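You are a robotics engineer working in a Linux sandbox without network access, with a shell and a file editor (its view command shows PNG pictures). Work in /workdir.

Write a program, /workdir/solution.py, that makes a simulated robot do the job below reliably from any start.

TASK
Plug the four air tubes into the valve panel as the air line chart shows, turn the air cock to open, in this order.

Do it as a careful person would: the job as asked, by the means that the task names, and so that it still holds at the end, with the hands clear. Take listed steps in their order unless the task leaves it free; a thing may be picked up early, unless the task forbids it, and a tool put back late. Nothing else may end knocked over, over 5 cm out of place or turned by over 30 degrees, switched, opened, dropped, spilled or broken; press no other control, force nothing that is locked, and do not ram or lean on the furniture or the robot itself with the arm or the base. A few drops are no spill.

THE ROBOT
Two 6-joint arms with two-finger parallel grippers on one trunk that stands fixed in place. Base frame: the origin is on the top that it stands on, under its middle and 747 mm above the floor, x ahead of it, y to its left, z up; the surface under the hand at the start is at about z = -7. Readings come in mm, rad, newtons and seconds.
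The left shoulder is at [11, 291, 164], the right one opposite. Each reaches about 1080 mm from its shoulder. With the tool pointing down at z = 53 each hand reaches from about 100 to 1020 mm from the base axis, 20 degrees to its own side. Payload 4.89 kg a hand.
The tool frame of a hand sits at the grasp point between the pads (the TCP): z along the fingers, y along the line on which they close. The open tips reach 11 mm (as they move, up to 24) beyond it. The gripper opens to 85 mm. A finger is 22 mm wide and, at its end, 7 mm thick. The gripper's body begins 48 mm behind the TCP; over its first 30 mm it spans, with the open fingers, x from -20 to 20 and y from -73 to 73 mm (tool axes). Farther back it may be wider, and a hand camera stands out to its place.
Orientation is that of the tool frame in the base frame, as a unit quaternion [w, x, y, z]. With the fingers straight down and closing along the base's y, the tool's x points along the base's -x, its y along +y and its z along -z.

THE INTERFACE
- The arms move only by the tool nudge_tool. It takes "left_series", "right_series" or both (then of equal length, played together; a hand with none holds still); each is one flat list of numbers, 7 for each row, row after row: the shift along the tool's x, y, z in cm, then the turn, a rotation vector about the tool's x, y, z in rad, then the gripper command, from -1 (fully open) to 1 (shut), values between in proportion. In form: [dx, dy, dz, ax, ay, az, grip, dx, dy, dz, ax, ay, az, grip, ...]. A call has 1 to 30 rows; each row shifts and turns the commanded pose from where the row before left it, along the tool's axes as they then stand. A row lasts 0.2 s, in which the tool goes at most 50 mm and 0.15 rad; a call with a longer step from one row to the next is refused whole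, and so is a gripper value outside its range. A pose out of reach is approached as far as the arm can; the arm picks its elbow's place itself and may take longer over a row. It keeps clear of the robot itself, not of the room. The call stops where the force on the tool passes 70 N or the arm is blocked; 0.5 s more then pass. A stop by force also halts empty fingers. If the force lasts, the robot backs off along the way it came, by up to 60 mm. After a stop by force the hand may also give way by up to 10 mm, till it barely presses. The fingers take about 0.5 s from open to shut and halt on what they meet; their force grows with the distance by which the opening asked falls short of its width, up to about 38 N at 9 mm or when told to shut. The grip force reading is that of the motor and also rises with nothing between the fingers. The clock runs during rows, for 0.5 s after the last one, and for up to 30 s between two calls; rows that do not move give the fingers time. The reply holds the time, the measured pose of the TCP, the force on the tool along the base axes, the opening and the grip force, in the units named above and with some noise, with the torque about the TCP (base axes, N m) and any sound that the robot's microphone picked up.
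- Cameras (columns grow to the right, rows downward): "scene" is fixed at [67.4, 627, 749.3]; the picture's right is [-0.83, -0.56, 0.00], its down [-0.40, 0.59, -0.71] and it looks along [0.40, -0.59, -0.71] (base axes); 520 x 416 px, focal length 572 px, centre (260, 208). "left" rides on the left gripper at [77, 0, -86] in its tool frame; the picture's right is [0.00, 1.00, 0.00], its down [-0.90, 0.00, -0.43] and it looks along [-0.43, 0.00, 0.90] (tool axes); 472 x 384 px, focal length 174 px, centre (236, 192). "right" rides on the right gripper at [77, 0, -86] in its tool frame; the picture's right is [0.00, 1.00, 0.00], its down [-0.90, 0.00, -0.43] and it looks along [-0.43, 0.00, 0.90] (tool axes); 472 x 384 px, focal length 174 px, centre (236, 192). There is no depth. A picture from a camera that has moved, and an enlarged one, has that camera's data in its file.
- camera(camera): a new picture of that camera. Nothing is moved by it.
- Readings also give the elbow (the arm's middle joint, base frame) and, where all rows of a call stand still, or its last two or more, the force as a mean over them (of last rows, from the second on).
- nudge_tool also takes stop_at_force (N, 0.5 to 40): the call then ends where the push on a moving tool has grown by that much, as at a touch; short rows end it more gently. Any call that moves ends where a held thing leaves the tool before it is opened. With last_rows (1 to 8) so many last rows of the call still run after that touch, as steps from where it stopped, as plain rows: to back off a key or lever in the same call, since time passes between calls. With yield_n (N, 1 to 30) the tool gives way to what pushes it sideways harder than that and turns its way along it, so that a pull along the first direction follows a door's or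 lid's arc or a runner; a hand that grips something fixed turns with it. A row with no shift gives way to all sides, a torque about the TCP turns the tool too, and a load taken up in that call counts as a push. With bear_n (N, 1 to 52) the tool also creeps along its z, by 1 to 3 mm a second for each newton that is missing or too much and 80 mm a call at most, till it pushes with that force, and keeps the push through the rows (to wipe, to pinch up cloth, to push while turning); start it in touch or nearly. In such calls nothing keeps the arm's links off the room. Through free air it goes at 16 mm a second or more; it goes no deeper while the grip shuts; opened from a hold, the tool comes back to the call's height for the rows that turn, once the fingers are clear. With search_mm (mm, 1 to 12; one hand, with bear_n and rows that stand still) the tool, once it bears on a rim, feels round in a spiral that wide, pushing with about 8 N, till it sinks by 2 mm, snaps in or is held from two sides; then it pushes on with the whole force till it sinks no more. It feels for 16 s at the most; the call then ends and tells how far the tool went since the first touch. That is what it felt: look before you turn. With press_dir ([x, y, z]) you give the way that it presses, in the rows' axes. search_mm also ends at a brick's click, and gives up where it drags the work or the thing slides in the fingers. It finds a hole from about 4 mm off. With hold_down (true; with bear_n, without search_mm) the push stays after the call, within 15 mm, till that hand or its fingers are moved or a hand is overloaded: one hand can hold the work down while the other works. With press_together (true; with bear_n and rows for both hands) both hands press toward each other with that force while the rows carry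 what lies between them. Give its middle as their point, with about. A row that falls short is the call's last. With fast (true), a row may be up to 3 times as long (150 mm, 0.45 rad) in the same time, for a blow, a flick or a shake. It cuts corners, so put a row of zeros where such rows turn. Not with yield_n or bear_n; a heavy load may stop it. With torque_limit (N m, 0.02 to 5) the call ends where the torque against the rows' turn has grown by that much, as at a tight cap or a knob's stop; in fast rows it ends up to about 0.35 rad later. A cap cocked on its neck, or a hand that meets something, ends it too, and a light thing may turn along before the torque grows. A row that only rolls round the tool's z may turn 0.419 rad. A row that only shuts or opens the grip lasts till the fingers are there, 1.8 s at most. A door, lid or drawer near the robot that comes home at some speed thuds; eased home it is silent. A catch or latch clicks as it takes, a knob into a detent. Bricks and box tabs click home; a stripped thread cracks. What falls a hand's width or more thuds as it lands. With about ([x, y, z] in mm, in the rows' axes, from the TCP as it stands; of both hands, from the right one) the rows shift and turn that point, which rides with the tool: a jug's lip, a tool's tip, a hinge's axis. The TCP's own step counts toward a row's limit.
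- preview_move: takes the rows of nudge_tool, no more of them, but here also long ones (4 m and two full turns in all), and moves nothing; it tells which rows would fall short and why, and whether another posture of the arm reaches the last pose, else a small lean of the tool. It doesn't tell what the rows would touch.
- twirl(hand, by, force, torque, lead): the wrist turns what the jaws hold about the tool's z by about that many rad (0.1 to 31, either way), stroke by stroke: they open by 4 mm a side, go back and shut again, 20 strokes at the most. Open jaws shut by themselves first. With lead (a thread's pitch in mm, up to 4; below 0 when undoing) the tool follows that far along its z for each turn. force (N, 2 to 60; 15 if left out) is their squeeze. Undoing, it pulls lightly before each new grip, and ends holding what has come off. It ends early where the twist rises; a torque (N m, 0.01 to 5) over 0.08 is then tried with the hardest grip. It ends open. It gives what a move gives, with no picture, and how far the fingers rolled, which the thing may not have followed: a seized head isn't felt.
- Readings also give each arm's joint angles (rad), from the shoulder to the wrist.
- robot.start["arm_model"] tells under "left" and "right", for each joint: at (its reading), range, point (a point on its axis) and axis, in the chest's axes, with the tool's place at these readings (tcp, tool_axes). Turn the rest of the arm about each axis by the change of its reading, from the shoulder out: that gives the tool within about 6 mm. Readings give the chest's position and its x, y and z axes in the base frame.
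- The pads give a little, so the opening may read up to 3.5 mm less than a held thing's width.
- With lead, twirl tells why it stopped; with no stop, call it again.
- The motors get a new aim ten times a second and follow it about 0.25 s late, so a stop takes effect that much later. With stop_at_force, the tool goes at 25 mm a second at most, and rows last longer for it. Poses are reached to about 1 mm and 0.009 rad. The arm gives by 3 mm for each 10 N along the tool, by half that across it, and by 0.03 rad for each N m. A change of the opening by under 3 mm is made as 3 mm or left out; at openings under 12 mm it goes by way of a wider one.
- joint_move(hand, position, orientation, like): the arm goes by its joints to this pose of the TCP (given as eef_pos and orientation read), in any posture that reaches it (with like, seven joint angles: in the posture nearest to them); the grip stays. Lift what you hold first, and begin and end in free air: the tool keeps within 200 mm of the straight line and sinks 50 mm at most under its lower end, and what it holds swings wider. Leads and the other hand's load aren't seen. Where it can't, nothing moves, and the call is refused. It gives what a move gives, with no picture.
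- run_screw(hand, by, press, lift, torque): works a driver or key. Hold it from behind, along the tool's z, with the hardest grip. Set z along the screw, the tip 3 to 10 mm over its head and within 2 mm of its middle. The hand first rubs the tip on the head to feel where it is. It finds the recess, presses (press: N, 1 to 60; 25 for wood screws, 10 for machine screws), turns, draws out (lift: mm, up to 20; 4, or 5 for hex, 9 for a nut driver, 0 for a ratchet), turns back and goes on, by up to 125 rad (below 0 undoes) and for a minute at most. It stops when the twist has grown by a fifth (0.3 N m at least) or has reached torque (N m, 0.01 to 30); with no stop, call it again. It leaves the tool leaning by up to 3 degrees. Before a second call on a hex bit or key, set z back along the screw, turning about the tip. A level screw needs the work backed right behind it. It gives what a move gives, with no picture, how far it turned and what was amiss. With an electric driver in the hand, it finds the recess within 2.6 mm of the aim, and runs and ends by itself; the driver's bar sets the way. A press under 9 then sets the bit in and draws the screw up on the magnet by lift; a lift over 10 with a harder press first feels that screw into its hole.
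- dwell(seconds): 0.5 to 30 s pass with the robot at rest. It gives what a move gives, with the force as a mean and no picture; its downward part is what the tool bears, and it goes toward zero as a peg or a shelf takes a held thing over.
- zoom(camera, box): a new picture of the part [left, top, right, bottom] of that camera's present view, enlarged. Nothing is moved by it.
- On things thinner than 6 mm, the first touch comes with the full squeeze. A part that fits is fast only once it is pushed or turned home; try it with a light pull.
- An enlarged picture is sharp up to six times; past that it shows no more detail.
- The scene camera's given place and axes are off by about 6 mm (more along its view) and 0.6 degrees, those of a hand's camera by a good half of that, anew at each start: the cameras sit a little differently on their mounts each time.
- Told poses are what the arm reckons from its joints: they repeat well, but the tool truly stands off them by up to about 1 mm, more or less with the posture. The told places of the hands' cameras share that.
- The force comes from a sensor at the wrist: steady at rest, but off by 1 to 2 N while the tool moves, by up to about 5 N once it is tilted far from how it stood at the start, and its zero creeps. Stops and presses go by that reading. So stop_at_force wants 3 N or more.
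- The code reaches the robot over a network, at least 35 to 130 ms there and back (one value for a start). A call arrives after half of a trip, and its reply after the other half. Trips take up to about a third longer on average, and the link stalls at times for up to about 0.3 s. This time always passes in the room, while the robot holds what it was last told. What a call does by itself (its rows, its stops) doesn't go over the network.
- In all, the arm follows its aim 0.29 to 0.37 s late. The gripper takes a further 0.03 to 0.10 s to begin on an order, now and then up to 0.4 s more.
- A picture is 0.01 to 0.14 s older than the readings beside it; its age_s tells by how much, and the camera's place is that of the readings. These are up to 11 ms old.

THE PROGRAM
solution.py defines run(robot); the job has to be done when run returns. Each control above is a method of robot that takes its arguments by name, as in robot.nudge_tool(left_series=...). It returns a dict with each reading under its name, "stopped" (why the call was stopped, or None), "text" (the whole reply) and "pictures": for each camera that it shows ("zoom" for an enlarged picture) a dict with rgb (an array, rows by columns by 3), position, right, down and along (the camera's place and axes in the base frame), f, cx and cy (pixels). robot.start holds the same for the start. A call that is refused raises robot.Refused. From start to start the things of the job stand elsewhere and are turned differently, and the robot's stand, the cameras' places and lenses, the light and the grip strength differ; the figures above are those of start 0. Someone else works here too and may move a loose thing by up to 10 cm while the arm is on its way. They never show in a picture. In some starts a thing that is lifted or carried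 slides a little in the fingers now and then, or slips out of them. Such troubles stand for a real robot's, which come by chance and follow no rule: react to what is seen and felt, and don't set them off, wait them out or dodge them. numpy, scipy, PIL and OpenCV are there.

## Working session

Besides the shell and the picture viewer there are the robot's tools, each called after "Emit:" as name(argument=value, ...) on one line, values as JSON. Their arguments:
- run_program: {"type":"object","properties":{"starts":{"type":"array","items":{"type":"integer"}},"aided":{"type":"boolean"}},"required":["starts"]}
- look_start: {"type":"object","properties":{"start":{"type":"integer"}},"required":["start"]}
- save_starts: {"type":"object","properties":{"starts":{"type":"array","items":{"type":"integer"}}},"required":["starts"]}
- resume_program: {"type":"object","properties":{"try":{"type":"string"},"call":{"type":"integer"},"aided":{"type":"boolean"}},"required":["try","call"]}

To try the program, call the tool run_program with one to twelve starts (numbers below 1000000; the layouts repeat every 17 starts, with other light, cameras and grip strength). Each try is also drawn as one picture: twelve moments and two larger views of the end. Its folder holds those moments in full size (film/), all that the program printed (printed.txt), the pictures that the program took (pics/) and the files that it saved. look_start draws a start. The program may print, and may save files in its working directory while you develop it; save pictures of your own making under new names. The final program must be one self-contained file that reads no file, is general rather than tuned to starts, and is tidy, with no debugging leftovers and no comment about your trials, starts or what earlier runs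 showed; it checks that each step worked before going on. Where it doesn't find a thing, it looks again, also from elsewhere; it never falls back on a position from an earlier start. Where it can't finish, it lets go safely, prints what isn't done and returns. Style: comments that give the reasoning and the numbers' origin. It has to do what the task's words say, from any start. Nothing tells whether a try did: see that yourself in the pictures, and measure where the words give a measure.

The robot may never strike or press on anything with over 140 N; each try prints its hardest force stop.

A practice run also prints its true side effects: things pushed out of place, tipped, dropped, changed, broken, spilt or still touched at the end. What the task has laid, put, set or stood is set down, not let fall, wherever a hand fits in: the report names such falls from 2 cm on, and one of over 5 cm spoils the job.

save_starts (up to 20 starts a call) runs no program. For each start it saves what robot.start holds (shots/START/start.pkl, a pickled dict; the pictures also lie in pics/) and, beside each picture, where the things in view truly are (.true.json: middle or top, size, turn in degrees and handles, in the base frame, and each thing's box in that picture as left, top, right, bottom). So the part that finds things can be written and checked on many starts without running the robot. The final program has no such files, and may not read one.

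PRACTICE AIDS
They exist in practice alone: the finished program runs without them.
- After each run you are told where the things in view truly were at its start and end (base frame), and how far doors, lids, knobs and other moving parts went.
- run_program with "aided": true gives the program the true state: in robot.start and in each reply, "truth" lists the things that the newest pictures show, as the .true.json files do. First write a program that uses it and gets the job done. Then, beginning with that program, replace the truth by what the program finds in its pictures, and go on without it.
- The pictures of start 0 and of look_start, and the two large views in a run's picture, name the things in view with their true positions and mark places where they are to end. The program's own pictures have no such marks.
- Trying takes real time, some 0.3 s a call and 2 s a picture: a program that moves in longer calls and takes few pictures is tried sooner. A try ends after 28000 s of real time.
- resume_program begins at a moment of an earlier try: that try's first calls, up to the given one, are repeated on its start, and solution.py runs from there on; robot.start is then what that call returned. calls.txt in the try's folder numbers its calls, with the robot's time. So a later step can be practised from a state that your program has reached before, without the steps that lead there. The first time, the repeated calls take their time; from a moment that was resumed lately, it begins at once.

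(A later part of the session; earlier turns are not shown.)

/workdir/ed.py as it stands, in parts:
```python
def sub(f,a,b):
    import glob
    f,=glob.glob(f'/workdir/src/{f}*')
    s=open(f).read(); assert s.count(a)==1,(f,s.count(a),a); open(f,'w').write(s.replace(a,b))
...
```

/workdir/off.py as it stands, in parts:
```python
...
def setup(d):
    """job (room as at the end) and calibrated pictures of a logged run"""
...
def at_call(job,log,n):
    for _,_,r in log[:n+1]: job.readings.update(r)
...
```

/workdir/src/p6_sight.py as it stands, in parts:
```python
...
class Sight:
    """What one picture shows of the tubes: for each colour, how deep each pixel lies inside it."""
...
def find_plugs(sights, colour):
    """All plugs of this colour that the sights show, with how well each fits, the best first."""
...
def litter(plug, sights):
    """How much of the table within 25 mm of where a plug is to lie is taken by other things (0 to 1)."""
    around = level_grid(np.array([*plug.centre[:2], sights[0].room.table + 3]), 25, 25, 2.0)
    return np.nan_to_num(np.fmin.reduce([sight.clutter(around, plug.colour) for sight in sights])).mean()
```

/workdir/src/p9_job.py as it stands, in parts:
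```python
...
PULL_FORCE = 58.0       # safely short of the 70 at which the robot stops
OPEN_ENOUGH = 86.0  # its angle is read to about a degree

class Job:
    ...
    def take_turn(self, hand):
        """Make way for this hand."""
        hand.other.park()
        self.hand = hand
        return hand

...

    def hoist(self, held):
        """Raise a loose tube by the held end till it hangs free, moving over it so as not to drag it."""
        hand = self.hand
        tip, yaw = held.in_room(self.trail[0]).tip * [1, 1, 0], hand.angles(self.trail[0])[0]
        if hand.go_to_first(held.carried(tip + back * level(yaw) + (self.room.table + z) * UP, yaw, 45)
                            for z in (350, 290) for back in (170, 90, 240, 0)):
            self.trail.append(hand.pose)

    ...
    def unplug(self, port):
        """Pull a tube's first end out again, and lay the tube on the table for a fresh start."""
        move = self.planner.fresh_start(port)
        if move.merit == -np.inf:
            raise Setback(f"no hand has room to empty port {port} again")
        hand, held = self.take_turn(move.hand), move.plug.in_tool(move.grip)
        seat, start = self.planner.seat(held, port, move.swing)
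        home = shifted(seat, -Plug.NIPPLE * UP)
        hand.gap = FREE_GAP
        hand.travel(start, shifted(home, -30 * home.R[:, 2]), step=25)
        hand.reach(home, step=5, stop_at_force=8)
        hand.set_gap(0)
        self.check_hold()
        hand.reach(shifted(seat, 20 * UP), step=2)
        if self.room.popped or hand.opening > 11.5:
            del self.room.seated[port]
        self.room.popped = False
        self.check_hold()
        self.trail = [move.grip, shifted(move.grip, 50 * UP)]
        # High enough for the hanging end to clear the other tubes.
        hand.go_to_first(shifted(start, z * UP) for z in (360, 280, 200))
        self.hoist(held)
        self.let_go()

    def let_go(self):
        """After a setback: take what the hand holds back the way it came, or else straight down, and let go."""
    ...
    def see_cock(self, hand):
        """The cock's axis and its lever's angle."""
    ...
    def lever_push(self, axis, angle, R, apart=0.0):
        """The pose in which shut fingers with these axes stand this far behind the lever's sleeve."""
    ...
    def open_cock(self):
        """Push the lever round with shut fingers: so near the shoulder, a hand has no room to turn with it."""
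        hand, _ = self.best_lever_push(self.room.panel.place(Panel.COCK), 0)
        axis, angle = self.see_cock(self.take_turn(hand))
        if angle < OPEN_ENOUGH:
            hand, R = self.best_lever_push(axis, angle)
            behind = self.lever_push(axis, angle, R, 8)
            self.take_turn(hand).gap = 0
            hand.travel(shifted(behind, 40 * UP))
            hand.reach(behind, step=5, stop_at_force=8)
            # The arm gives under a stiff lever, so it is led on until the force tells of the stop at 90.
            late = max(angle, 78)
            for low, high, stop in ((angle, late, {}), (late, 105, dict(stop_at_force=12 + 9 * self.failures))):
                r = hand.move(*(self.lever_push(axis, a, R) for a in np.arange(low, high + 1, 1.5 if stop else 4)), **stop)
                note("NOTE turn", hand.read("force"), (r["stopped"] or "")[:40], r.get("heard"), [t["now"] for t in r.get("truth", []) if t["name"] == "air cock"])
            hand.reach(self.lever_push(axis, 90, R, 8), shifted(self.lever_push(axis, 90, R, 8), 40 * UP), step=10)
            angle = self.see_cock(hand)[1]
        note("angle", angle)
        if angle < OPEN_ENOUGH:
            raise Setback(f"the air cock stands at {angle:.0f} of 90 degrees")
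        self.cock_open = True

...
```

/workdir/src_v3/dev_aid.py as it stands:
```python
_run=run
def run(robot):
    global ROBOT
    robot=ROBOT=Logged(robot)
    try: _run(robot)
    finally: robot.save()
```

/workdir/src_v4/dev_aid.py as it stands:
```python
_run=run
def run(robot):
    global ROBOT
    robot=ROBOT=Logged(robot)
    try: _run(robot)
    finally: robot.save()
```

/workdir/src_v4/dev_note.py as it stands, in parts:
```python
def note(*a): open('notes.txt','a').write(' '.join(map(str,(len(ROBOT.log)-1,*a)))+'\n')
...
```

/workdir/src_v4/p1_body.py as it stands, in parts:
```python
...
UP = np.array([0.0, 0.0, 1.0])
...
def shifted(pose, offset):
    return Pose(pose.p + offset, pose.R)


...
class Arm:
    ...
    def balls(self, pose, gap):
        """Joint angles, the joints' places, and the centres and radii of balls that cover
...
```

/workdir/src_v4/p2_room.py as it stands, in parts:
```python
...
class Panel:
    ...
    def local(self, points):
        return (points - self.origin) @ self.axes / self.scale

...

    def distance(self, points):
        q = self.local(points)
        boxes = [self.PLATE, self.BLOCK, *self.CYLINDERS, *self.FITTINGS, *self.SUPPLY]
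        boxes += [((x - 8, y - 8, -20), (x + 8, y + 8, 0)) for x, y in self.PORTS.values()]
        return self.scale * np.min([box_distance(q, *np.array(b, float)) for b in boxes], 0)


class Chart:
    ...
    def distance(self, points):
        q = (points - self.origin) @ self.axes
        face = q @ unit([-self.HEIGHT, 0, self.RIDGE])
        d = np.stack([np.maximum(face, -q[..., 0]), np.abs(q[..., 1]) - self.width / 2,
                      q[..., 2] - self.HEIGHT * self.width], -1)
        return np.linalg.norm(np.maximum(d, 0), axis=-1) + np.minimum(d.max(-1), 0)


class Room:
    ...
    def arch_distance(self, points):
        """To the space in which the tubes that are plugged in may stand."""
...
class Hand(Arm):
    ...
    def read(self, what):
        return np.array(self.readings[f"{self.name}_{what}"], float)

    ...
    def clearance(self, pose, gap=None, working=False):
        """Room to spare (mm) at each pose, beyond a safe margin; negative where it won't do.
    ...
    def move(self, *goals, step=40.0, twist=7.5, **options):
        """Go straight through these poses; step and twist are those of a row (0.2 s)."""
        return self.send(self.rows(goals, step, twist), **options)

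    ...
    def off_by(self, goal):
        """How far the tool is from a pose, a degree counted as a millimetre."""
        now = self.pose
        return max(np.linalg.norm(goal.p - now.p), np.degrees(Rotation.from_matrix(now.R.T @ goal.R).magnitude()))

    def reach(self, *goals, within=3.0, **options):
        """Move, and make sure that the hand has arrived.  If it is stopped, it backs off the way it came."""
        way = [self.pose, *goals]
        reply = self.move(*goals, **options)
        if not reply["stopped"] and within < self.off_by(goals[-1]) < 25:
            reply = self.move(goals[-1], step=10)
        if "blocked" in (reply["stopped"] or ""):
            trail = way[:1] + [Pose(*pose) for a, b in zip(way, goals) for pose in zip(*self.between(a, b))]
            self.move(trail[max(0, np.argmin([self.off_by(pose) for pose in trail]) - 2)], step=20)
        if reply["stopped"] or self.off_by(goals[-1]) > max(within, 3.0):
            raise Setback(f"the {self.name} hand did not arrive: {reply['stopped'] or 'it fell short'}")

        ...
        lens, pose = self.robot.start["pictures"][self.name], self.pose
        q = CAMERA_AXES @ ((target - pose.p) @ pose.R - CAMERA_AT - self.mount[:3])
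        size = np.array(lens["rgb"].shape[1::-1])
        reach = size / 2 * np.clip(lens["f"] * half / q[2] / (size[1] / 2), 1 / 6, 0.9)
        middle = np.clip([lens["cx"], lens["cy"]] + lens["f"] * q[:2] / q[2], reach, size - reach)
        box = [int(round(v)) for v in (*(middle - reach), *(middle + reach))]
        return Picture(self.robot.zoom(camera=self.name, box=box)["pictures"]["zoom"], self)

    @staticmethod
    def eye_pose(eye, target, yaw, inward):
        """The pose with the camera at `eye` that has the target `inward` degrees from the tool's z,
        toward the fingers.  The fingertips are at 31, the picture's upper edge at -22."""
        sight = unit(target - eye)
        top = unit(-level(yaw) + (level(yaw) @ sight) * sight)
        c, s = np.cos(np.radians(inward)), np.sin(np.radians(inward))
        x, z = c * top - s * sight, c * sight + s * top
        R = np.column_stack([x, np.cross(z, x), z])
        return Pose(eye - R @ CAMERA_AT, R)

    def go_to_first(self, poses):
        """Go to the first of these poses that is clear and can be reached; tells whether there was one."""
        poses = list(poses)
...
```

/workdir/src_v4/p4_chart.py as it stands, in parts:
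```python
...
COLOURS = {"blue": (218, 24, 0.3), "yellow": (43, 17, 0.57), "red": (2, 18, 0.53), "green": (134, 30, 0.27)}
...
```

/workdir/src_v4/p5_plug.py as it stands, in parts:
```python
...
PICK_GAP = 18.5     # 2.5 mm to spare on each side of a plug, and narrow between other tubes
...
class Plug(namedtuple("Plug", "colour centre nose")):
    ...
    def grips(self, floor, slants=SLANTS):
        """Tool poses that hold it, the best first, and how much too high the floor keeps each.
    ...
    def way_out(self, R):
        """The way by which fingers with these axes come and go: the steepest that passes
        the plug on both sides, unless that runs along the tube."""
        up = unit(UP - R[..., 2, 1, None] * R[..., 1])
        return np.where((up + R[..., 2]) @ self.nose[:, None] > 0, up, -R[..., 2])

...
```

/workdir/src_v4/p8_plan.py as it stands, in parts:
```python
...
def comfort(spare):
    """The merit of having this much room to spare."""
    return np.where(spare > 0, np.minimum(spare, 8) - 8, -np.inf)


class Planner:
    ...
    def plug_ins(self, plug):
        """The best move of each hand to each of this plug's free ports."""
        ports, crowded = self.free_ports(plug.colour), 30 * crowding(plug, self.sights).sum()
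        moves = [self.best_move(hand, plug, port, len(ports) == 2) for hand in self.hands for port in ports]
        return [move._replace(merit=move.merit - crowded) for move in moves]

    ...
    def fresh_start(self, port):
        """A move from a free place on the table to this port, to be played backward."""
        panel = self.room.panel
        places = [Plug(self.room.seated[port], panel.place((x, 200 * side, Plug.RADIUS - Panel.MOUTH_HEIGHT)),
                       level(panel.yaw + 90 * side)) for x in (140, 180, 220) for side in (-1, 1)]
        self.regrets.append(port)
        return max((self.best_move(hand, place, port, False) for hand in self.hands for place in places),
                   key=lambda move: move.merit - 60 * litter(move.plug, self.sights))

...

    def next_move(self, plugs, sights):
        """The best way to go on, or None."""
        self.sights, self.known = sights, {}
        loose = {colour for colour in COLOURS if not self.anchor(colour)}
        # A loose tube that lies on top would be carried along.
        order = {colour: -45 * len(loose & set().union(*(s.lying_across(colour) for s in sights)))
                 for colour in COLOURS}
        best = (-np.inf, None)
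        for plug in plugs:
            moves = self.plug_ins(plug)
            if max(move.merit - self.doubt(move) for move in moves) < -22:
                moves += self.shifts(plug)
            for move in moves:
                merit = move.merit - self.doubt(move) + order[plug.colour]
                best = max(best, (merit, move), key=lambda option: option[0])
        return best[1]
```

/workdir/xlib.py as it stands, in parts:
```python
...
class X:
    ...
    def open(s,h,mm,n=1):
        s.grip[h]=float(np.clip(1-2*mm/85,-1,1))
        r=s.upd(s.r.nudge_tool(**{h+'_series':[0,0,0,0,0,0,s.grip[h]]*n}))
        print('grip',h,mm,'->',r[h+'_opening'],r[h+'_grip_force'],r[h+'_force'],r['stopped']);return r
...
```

```bash
cd /workdir && rm -rf src_v5 && cp -r src src_v5 && python - <<'E'
from ed import *
sub('p9','''            for low, high, stop in ((angle, late, {}), (late, 105, dict(stop_at_force=12 + 9 * self.failures))):
                r = hand.move(*(self.lever_push(axis, a, R) for a in np.arange(low, high + 1, 1.5 if stop else 4)), **stop)
''','''            gently = dict(step=1.3, stop_at_force=40 if self.failures and angle > 78 else 16)
            for low, high, options in ((angle, late, {}), (late, 106, gently)):
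                r = hand.move(*(self.lever_push(axis, a, R) for a in np.arange(low, high + 1, 3)), **options)
''')
sub('p9','''            # The arm gives under a stiff lever, so it is led on until the force tells of the stop at 90.
''','''            # The arm gives under a stiff lever, so it is led on until the force tells of the stop at 90.
            # From a standstill, that force has first to match the lever's own: up to 40.
''')
sub('p9','''        axis, angle = self.see_cock(self.take_turn(hand))
        if angle < OPEN_ENOUGH:''','''        axis, angle = self.see_cock(self.take_turn(hand))
        if angle < OPEN_ENOUGH:''')
sub('p9','OPEN_ENOUGH = 86.0  # its angle is read to about a degree',"OPEN_ENOUGH = 88.0      # the lever's angle is read to about a degree")
sub('p2','''        if not reply["stopped"] and within < self.off_by(goals[-1]) < 25:
''','''        free = not reply["stopped"] and np.linalg.norm(self.read("force")) < 12
        if free and within < self.off_by(goals[-1]) < 25:
''')
sub('p2','''    def distance(self, points):
        q = self.local(points)
        boxes = [self.PLATE, self.BLOCK, *self.CYLINDERS, *self.FITTINGS, *self.SUPPLY]
''','''    def distance(self, points, plate=True):
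        q = self.local(points)
        boxes = [self.PLATE] * plate + [self.BLOCK, *self.CYLINDERS, *self.FITTINGS, *self.SUPPLY]
''')
sub('p8','''    @staticmethod
    def grip_merits(hand, plug, grips):
        out = plug.way_out(grips.R)
        spare = np.min([hand.clearance(shifted(grips, d * out), PICK_GAP, True) for d in (0, 30, 60)], 0)
        return comfort(spare) - np.sqrt(np.arange(len(spare)))
''','''    def grip_merits(self, hand, plug, grips):
        out = plug.way_out(grips.R)
        spare = np.min([hand.clearance(shifted(grips, d * out), PICK_GAP, True) for d in (0, 30, 60)], 0)
        # The fingertips may touch the plate, but must find room between the things on it.
        _, _, centres, radii = hand.balls(grips, PICK_GAP)
        between = (self.room.panel.distance(centres, plate=False) - radii)[:, hand.HAND:].min(1)
        return comfort(np.minimum(spare, between + 2)) - np.sqrt(np.arange(len(spare)))
''')
sub('p8','''                   key=lambda move: move.merit - 60 * litter(move.plug, self.sights))''',
'''                   key=lambda move: move.merit - 60 * litter(move.plug, self.sights) + 0.15 * panel.local(move.plug.centre)[0])''')
sub('p8','''        """A move from a free place on the table to this port, to be played backward."""''',
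'''        """A move from a free place, well away from the arches, to this port: to be played backward."""''')
sub('p8','''        for plug in plugs:
            moves = self.plug_ins(plug)
''','''        for plug in filter(self.in_the_open, plugs):
            moves = self.plug_ins(plug)
''')
sub('p8','''    def next_move(self''','''    def in_the_open(self, plug):
        """False for a plug up on the valves or among the arches: fingers would find no room there."""
        hemmed = min(self.room.panel.distance(plug.centre, plate=False), self.room.arch_distance(plug.centre)) < 20
        return plug.centre[2] < self.room.table + 28 or not hemmed

    def next_move(self''')
sub('p9','''    def hoist(self, held):
''','''    def hoist(self, held, heights=(350, 290)):
''')
sub('p9','for z in (350, 290) for back','for z in heights for back')
sub('p9','''        hand.go_to_first(shifted(start, z * UP) for z in (360, 280, 200))
        self.hoist(held)
''','''        hand.go_to_first(shifted(start, z * UP) for z in (360, 280, 200))
        self.hoist(held, (480, 420))
        del self.trail[2:]
        self.hoist(held)
''')
E
grep -n "angle < OPEN" src/p9_job.py; cat src/p3_panel.py src/p4_chart.py
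```

```text
560:        if angle < OPEN_ENOUGH:
576:        if angle < OPEN_ENOUGH:


# --------------------------------------------------------------------------- finding the walls and the panel

def ramp(x, zero, one):
    return np.clip((x - zero) / (one - zero), 0, 1)


def hue_and_saturation(rgb):
    hsv = cv2.cvtColor(cv2.GaussianBlur(rgb.astype(np.float32) / 255, (0, 0), 0.6), cv2.COLOR_RGB2HSV)
    return hsv[..., 0], hsv[..., 1], hsv[..., 2]


def find_walls(picture, table):
    """The bench stands in a corner, and the walls' blue band begins where its top ends.  Gives
    (outward normal, distance from the trunk) of the wall ahead and of the one beside, if seen."""
    rgb = cv2.GaussianBlur(picture.rgb.astype(np.float32), (0, 0), 1.0) + 10
    warmth = np.where(picture.unhidden(), np.log(rgb[..., 0] / rgb[..., 2]), np.nan).astype(np.float32)
    step, best = 4.0, (150.0, [])       # so many mm of each wall's foot must show
    for yaw in np.arange(-45, 45.1, 0.5):
        walls, lengths = [], []
        for outward, nearest in ((level(yaw), 500), (level(yaw - 90), 380)):
            grid = level_grid((nearest + 300) * outward + table * UP, 300, 900, step, turn(UP, bearing(outward)))[:, ::3]
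            seen = picture.sample(warmth, grid, np.nan)
            # The step has to last for 30 mm on both sides, which the hose's edge does not.
            rows = np.lib.stride_tricks.sliding_window_view(seen, 17, axis=0)
            fall = np.nan_to_num(rows[..., [0, 4, 7]].min(-1) - rows[..., [9, 12, 16]].max(-1))
            length = 3 * step * ramp(fall, 0.05, 0.3).sum(1)
            walls.append((outward, nearest + step * (length.argmax() + 8)))
            lengths.append(length.max())
        if np.sqrt(np.prod(lengths)) > best[0]:
            best = (np.sqrt(np.prod(lengths)), walls)
    return best[1]


def plate_orange(rgb):
    hue, saturation, value = hue_and_saturation(rgb)
    return ramp(np.abs(wrap(hue - 15)), 18, 12) * ramp(saturation, 0.5, 0.62) * ramp(value, 0.12, 0.2)


def find_plate(picture, table):
    """The panel, to some mm, by matching its orange plate with the grey parts left out."""
    step, z = 3.0, table + 6
    orange = (2 * plate_orange(picture.rgb) - 0.6) * picture.unhidden()
    grid = level_grid(np.array([picture.at[0], picture.at[1], z]), 420, 600, step)
    seen = picture.sample(orange.astype(np.float32), grid)
    around = level_grid(np.zeros(3), 270, 390, step)
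    best = (0.0, None)
    for yaw in np.arange(-45, 45.1, 1.5):   # its labels face the robot
        q = around @ turn(UP, yaw)
        inside = [box_distance(q[..., :2], *np.array(b, float)[:, :2])
                  for b in (Panel.PLATE, Panel.BLOCK, *Panel.CYLINDERS)]
        model = np.where((inside[0] < 0) & (np.min(inside[1:], 0) > 0), 1.0, -1.0 * (inside[0] < 15))
        match = cv2.matchTemplate(seen, model.astype(np.float32), cv2.TM_CCORR) / np.abs(model).sum()
        i, j = np.unravel_index(match.argmax(), match.shape)
        if match[i, j] > best[0]:
            best = (match[i, j], Panel(grid[i, j] - around[0, 0] + (Panel.MOUTH_HEIGHT - 6) * UP, yaw))
    return best[1] if best[0] > 0.3 else None


def find_ring(picture, near, reach, scale):
    """The pixel at the middle of the port's bright rim within `reach` mm of `near`, or None."""
    step, radius = 0.25, Panel.RING_RADIUS * scale
    grid = level_grid(near, reach + 8, reach + 8, step)
    # In the logarithm of brightness the rim stands out as much in shade as in light.
    patch = picture.sample(np.log(picture.rgb.astype(np.float32).mean(2) + 25), grid, np.nan)
    angles = np.linspace(0, 2 * np.pi, 24, endpoint=False)
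    spokes = np.stack([np.cos(angles), np.sin(angles)], -1) / step
    n = int(8 / step)

    def around(r):
        return np.array([patch[n + i:len(patch) - n + i, n + j:len(patch) - n + j]
                         for i, j in np.round(r * spokes).astype(int)])

    rim = around(radius)
    # The collet outside the rim is always dark; the bore inside may catch the light.
    ridge = np.minimum(rim - around(radius + 1.5), rim - around(radius - 1.3) + 0.1)
    score = np.nan_to_num(np.sort(np.nan_to_num(ridge, nan=-1), 0)[3:12].mean(0))
    if score.max() < 0.12:
        return None
    middle = np.array(np.unravel_index(score.argmax(), score.shape), float) + n
    radii = radius + np.linspace(-0.9, 0.9, 19)
    for _ in range(3):
        profile = ndimage.map_coordinates(np.nan_to_num(patch), (middle + radii[:, None, None] * spokes).T, order=1)
        weight = np.maximum(profile - 0.5 * (profile.max(1) + profile[:, [0, -1]].max(1))[:, None], 0) + 1e-6
        off = (weight * radii).sum(1) / weight.sum(1)
        middle += 2 * ((off - off.mean())[:, None] * spokes).mean(0)
    return picture.project(grid[0, 0] + step * np.array([*middle, 0]))


def fit_panel(panel, sightings, hands):
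    """Fit the panel, each of its ports and both cameras' mounts to rings seen from many
    sides, as (picture, port name, pixel).  Gives the panel and the misses in mm."""
    sigma = np.array([3.5] * 3 + [0.35] * 3)    # how far a camera is said to sit off its mount

    def unpack(x):
        return Panel(x[:3], x[3], x[4] / 100, x[17:].reshape(-1, 2)), x[5:17].reshape(2, 6)

    def misses(x):
        trial, mounts = unpack(x)
        for picture in {s[0] for s in sightings}:
            picture.remount(mounts[hands.index(picture.hand)])
        return np.array([(picture.project(trial.ports[name]) - pixel)
                         * np.linalg.norm(trial.ports[name] - picture.at) / picture.f
                         for picture, name, pixel in sightings])

    def residuals(x):
        # Told poses are good to about 0.4 mm; the height is held loosely until two views fix it;
        # the ports keep to their rows but may be spaced otherwise along them.
        return np.concatenate([misses(x).ravel() / 0.4, (x[5:17].reshape(2, 6) / sigma).ravel(),
                               [(x[2] - panel.origin[2]) / 10, (x[4] - 100) / 6],
                               (x[17:].reshape(-1, 2) / [1.0, 3.0]).ravel()])

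    start = np.concatenate([panel.origin, [panel.yaw, 100 * panel.scale], *(h.mount for h in hands), np.zeros(16)])
    x = least_squares(residuals, start, loss="soft_l1", f_scale=2.0).x
    fitted, mounts = unpack(x)
    for hand, mount in zip(hands, mounts):
        hand.mount = mount
    return fitted, np.linalg.norm(misses(x), axis=1)


# --------------------------------------------------------------------------- reading the chart

# Hue and its tolerance, and the saturation at which a pixel counts half.  The table's own colour
# is warm, with a saturation of up to 0.4: red and yellow must exceed that, blue and green need not.
COLOURS = {"blue": (218, 24, 0.3), "yellow": (43, 17, 0.57), "red": (2, 18, 0.53), "green": (134, 30, 0.27)}


def colour_maps(picture):
    """For each of the tubes' colours, how clearly each pixel has it (0 to 1)."""
    hue, saturation, value = hue_and_saturation(picture.rgb)
    lit = ramp(value, 0.07, 0.13)
    return {colour: (lit * ramp(np.abs(wrap(hue - middle)), within + 4, within - 4)
                     * ramp(saturation, pale - 0.07, pale + 0.07)).astype(np.float32)
            for colour, (middle, within, pale) in COLOURS.items()}


def peaks(image, least, size):
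    """Indices of the local maxima that reach `least`, the highest first."""
    found = np.argwhere((image >= least) & (image == ndimage.maximum_filter(image, size)))
    return found[np.argsort(-image[tuple(found.T)])]


def read_chart(picture, room):
    """The chart and its wiring, {colour: (port, port)}, or None.

    It draws the ports as a row of eight dots in the panel's own order, each in the colour of
    its tube.  Any two dots are tried as the row's ends, which fixes the card's place and size."""
    names = list(Panel.PORTS)
    along, up = np.array([0.403, 0.247, 0.111, 0.037, -0.037, -0.111, -0.247, -0.403]), 0.449
    size = 4.0 * picture.f / 420   # a quarter of a dot, in pixels
    free, maps = picture.unhidden(), colour_maps(picture)
    dots = [cv2.GaussianBlur(m * free, (0, 0), size) - cv2.GaussianBlur(m * free, (0, 0), 3 * size)
            for m in maps.values()]
    pixels = peaks(np.max(dots, 0), 0.25, int(4 * size) | 1)[:60, ::-1]
    dots = np.stack([ndimage.maximum_filter(d, 3) for d in dots], -1)
    feet, height = picture.on_level(pixels, room.table), picture.at[2] - room.table
    best = (0.25, None)
    for i, j in itertools.permutations(range(len(pixels)), 2):
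        span = np.linalg.norm(feet[i] - feet[j])
        width = span / (2 * along[0] + up * Chart.HEIGHT * span / height)
        yaw = bearing(feet[i] - feet[j]) - 90
        if not 330 < width < 520 or abs(wrap(yaw - room.panel.yaw)) > 50:
            continue
        middle = picture.on_level(pixels[[i, j]], room.table + up * Chart.HEIGHT * width).mean(0)
        chart = Chart(middle - up * width * (Chart.RIDGE * level(yaw) + Chart.HEIGHT * UP), yaw, width)
        seen = picture.sample(dots, chart.on_face(along, up))
        wiring = {colour: tuple(n for n, s in zip(names, seen) if s.argmax() == k)
                  for k, colour in enumerate(COLOURS)}
        # Each tube joins a valve (a digit) to a cylinder (a letter).
        if seen.max(1).min() > best[0] and all(sorted(map(str.isdigit, w)) == [False, True] for w in wiring.values()):
            best = (seen.max(1).min(), (chart, wiring))
            legend = chart.on_face(*np.meshgrid(np.linspace(-0.48, 0.48, 100), np.linspace(0.08, 0.3, 16)))
            chart.marks = {colour: legend[ndimage.binary_erosion(picture.sample(m, legend) > 0.5)]
                           for colour, m in maps.items()}
    return best[1]


def chart_in_place(chart, pictures):
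    """Whether the patches of its legend, or all but one, still show where they were."""
    seen = [[len(chart.marks[colour]) and picture.sample(m, chart.marks[colour]).mean()
             for colour, m in colour_maps(picture).items()] for picture in pictures]
    return np.sum(np.max(seen, 0) > 0.4) >= len(COLOURS) - 1
```

```bash
cd /workdir && python - <<'E'
from ed import *
sub('p9','''        note("angle", angle)
        if angle < OPEN_ENOUGH:''','''        note("angle", angle)
        if angle < OPEN_ENOUGH - self.failures:''')
E
./build.sh src/dev_log.py src/dev_note.py src/dev_aid.py && cat > t_smoke.py <<'E'
from off import *
import time
for d in sys.argv[1:]:
    log,pics,job=setup(d); P=job.room.panel
    call=int([l.split()[0] for l in open(f'runs/{d}/notes.txt') if ' seen ' in l][0]); at_call(job,log,call)
    S=[Sight(p,job.room) for p in [p for p in pics if p.call<=call][-4:]]
    plugs=[p for c in COLOURS for p,_ in find_plugs(S,c)[:2]]
    m=job.planner.next_move(plugs,S)
    print(d,m.plug.colour,m.port,round(m.merit),[(p.colour[0],*P.local(p.centre)[:2].round().astype(int).tolist(),float(np.round(max(q.merit for q in job.planner.plug_ins(p))))) for p in plugs])
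    for port,col in (('B','green'),('4','green'),('D','red'),('1','blue')):
        job.room.seated={port:col}; m=job.planner.fresh_start(port); print('   ',port,m.hand.name,P.local(m.plug.centre).round(),np.round(m.merit),end='')
    print()
E
python t_smoke.py 030_start13 030_start12 030_start3 030_start109
```

```text
030_start13 blue 1 -2 [('b', 58, 303, -inf), ('b', 177, -90, -2.0), ('y', 106, -211, -4.0), ('y', 120, 197, -4.0), ('r', 219, -309, -2.0), ('r', 239, 99, -2.0), ('g', 314, -217, -9.0), ('g', 264, 188, -2.0)]
    B left [220. 200. -45.] -0.0    4 left [220. 200. -45.] -0.0    D left [220. 200. -45.] -0.0    1 left [220. 200. -45.] -0.0
030_start12 red D -2 [('b', 108, -131, -4.0), ('b', 111, 271, -3.0), ('y', 166, 90, -5.0), ('y', 320, -282, -5.0), ('r', 165, -173, -2.0), ('r', 222, 230, -2.0), ('g', 380, -283, -17.0), ('g', 230, 85, -3.0)]
    B right [ 220. -200.  -45.] -0.0    4 right [ 220. -200.  -45.] -0.0    D left [220. 200. -45.] -0.0    1 right [ 220. -200.  -45.] -0.0
030_start3 red D -1 [('b', 122, -172, -3.0), ('b', 85, 219, -inf), ('y', 258, -280, -3.0), ('y', 194, 108, -3.0), ('r', 145, -222, -1.0), ('r', 138, 173, -1.0), ('g', 252, 30, -3.0)]
    B left [220. 200. -45.] -0.0    4 left [220. 200. -45.] -0.0    D left [220. 200. -45.] -0.0    1 left [220. 200. -45.] -0.0
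030_start109 blue 1 -2 [('b', 95, 162, -2.0), ('b', 178, -229, -3.0), ('y', 215, -343, -3.0), ('y', 143, 50, -3.0), ('r', 223, -124, -3.0), ('r', 239, 276, -3.0), ('g', 296, -262, -inf), ('g', 244, 131, -14.0)]
    B right [ 220. -200.  -45.] -0.0    4 right [ 220. -200.  -45.] -0.0    D left [220. 200. -45.] -0.0    1 right [ 220. -200.  -45.] -0.0
```

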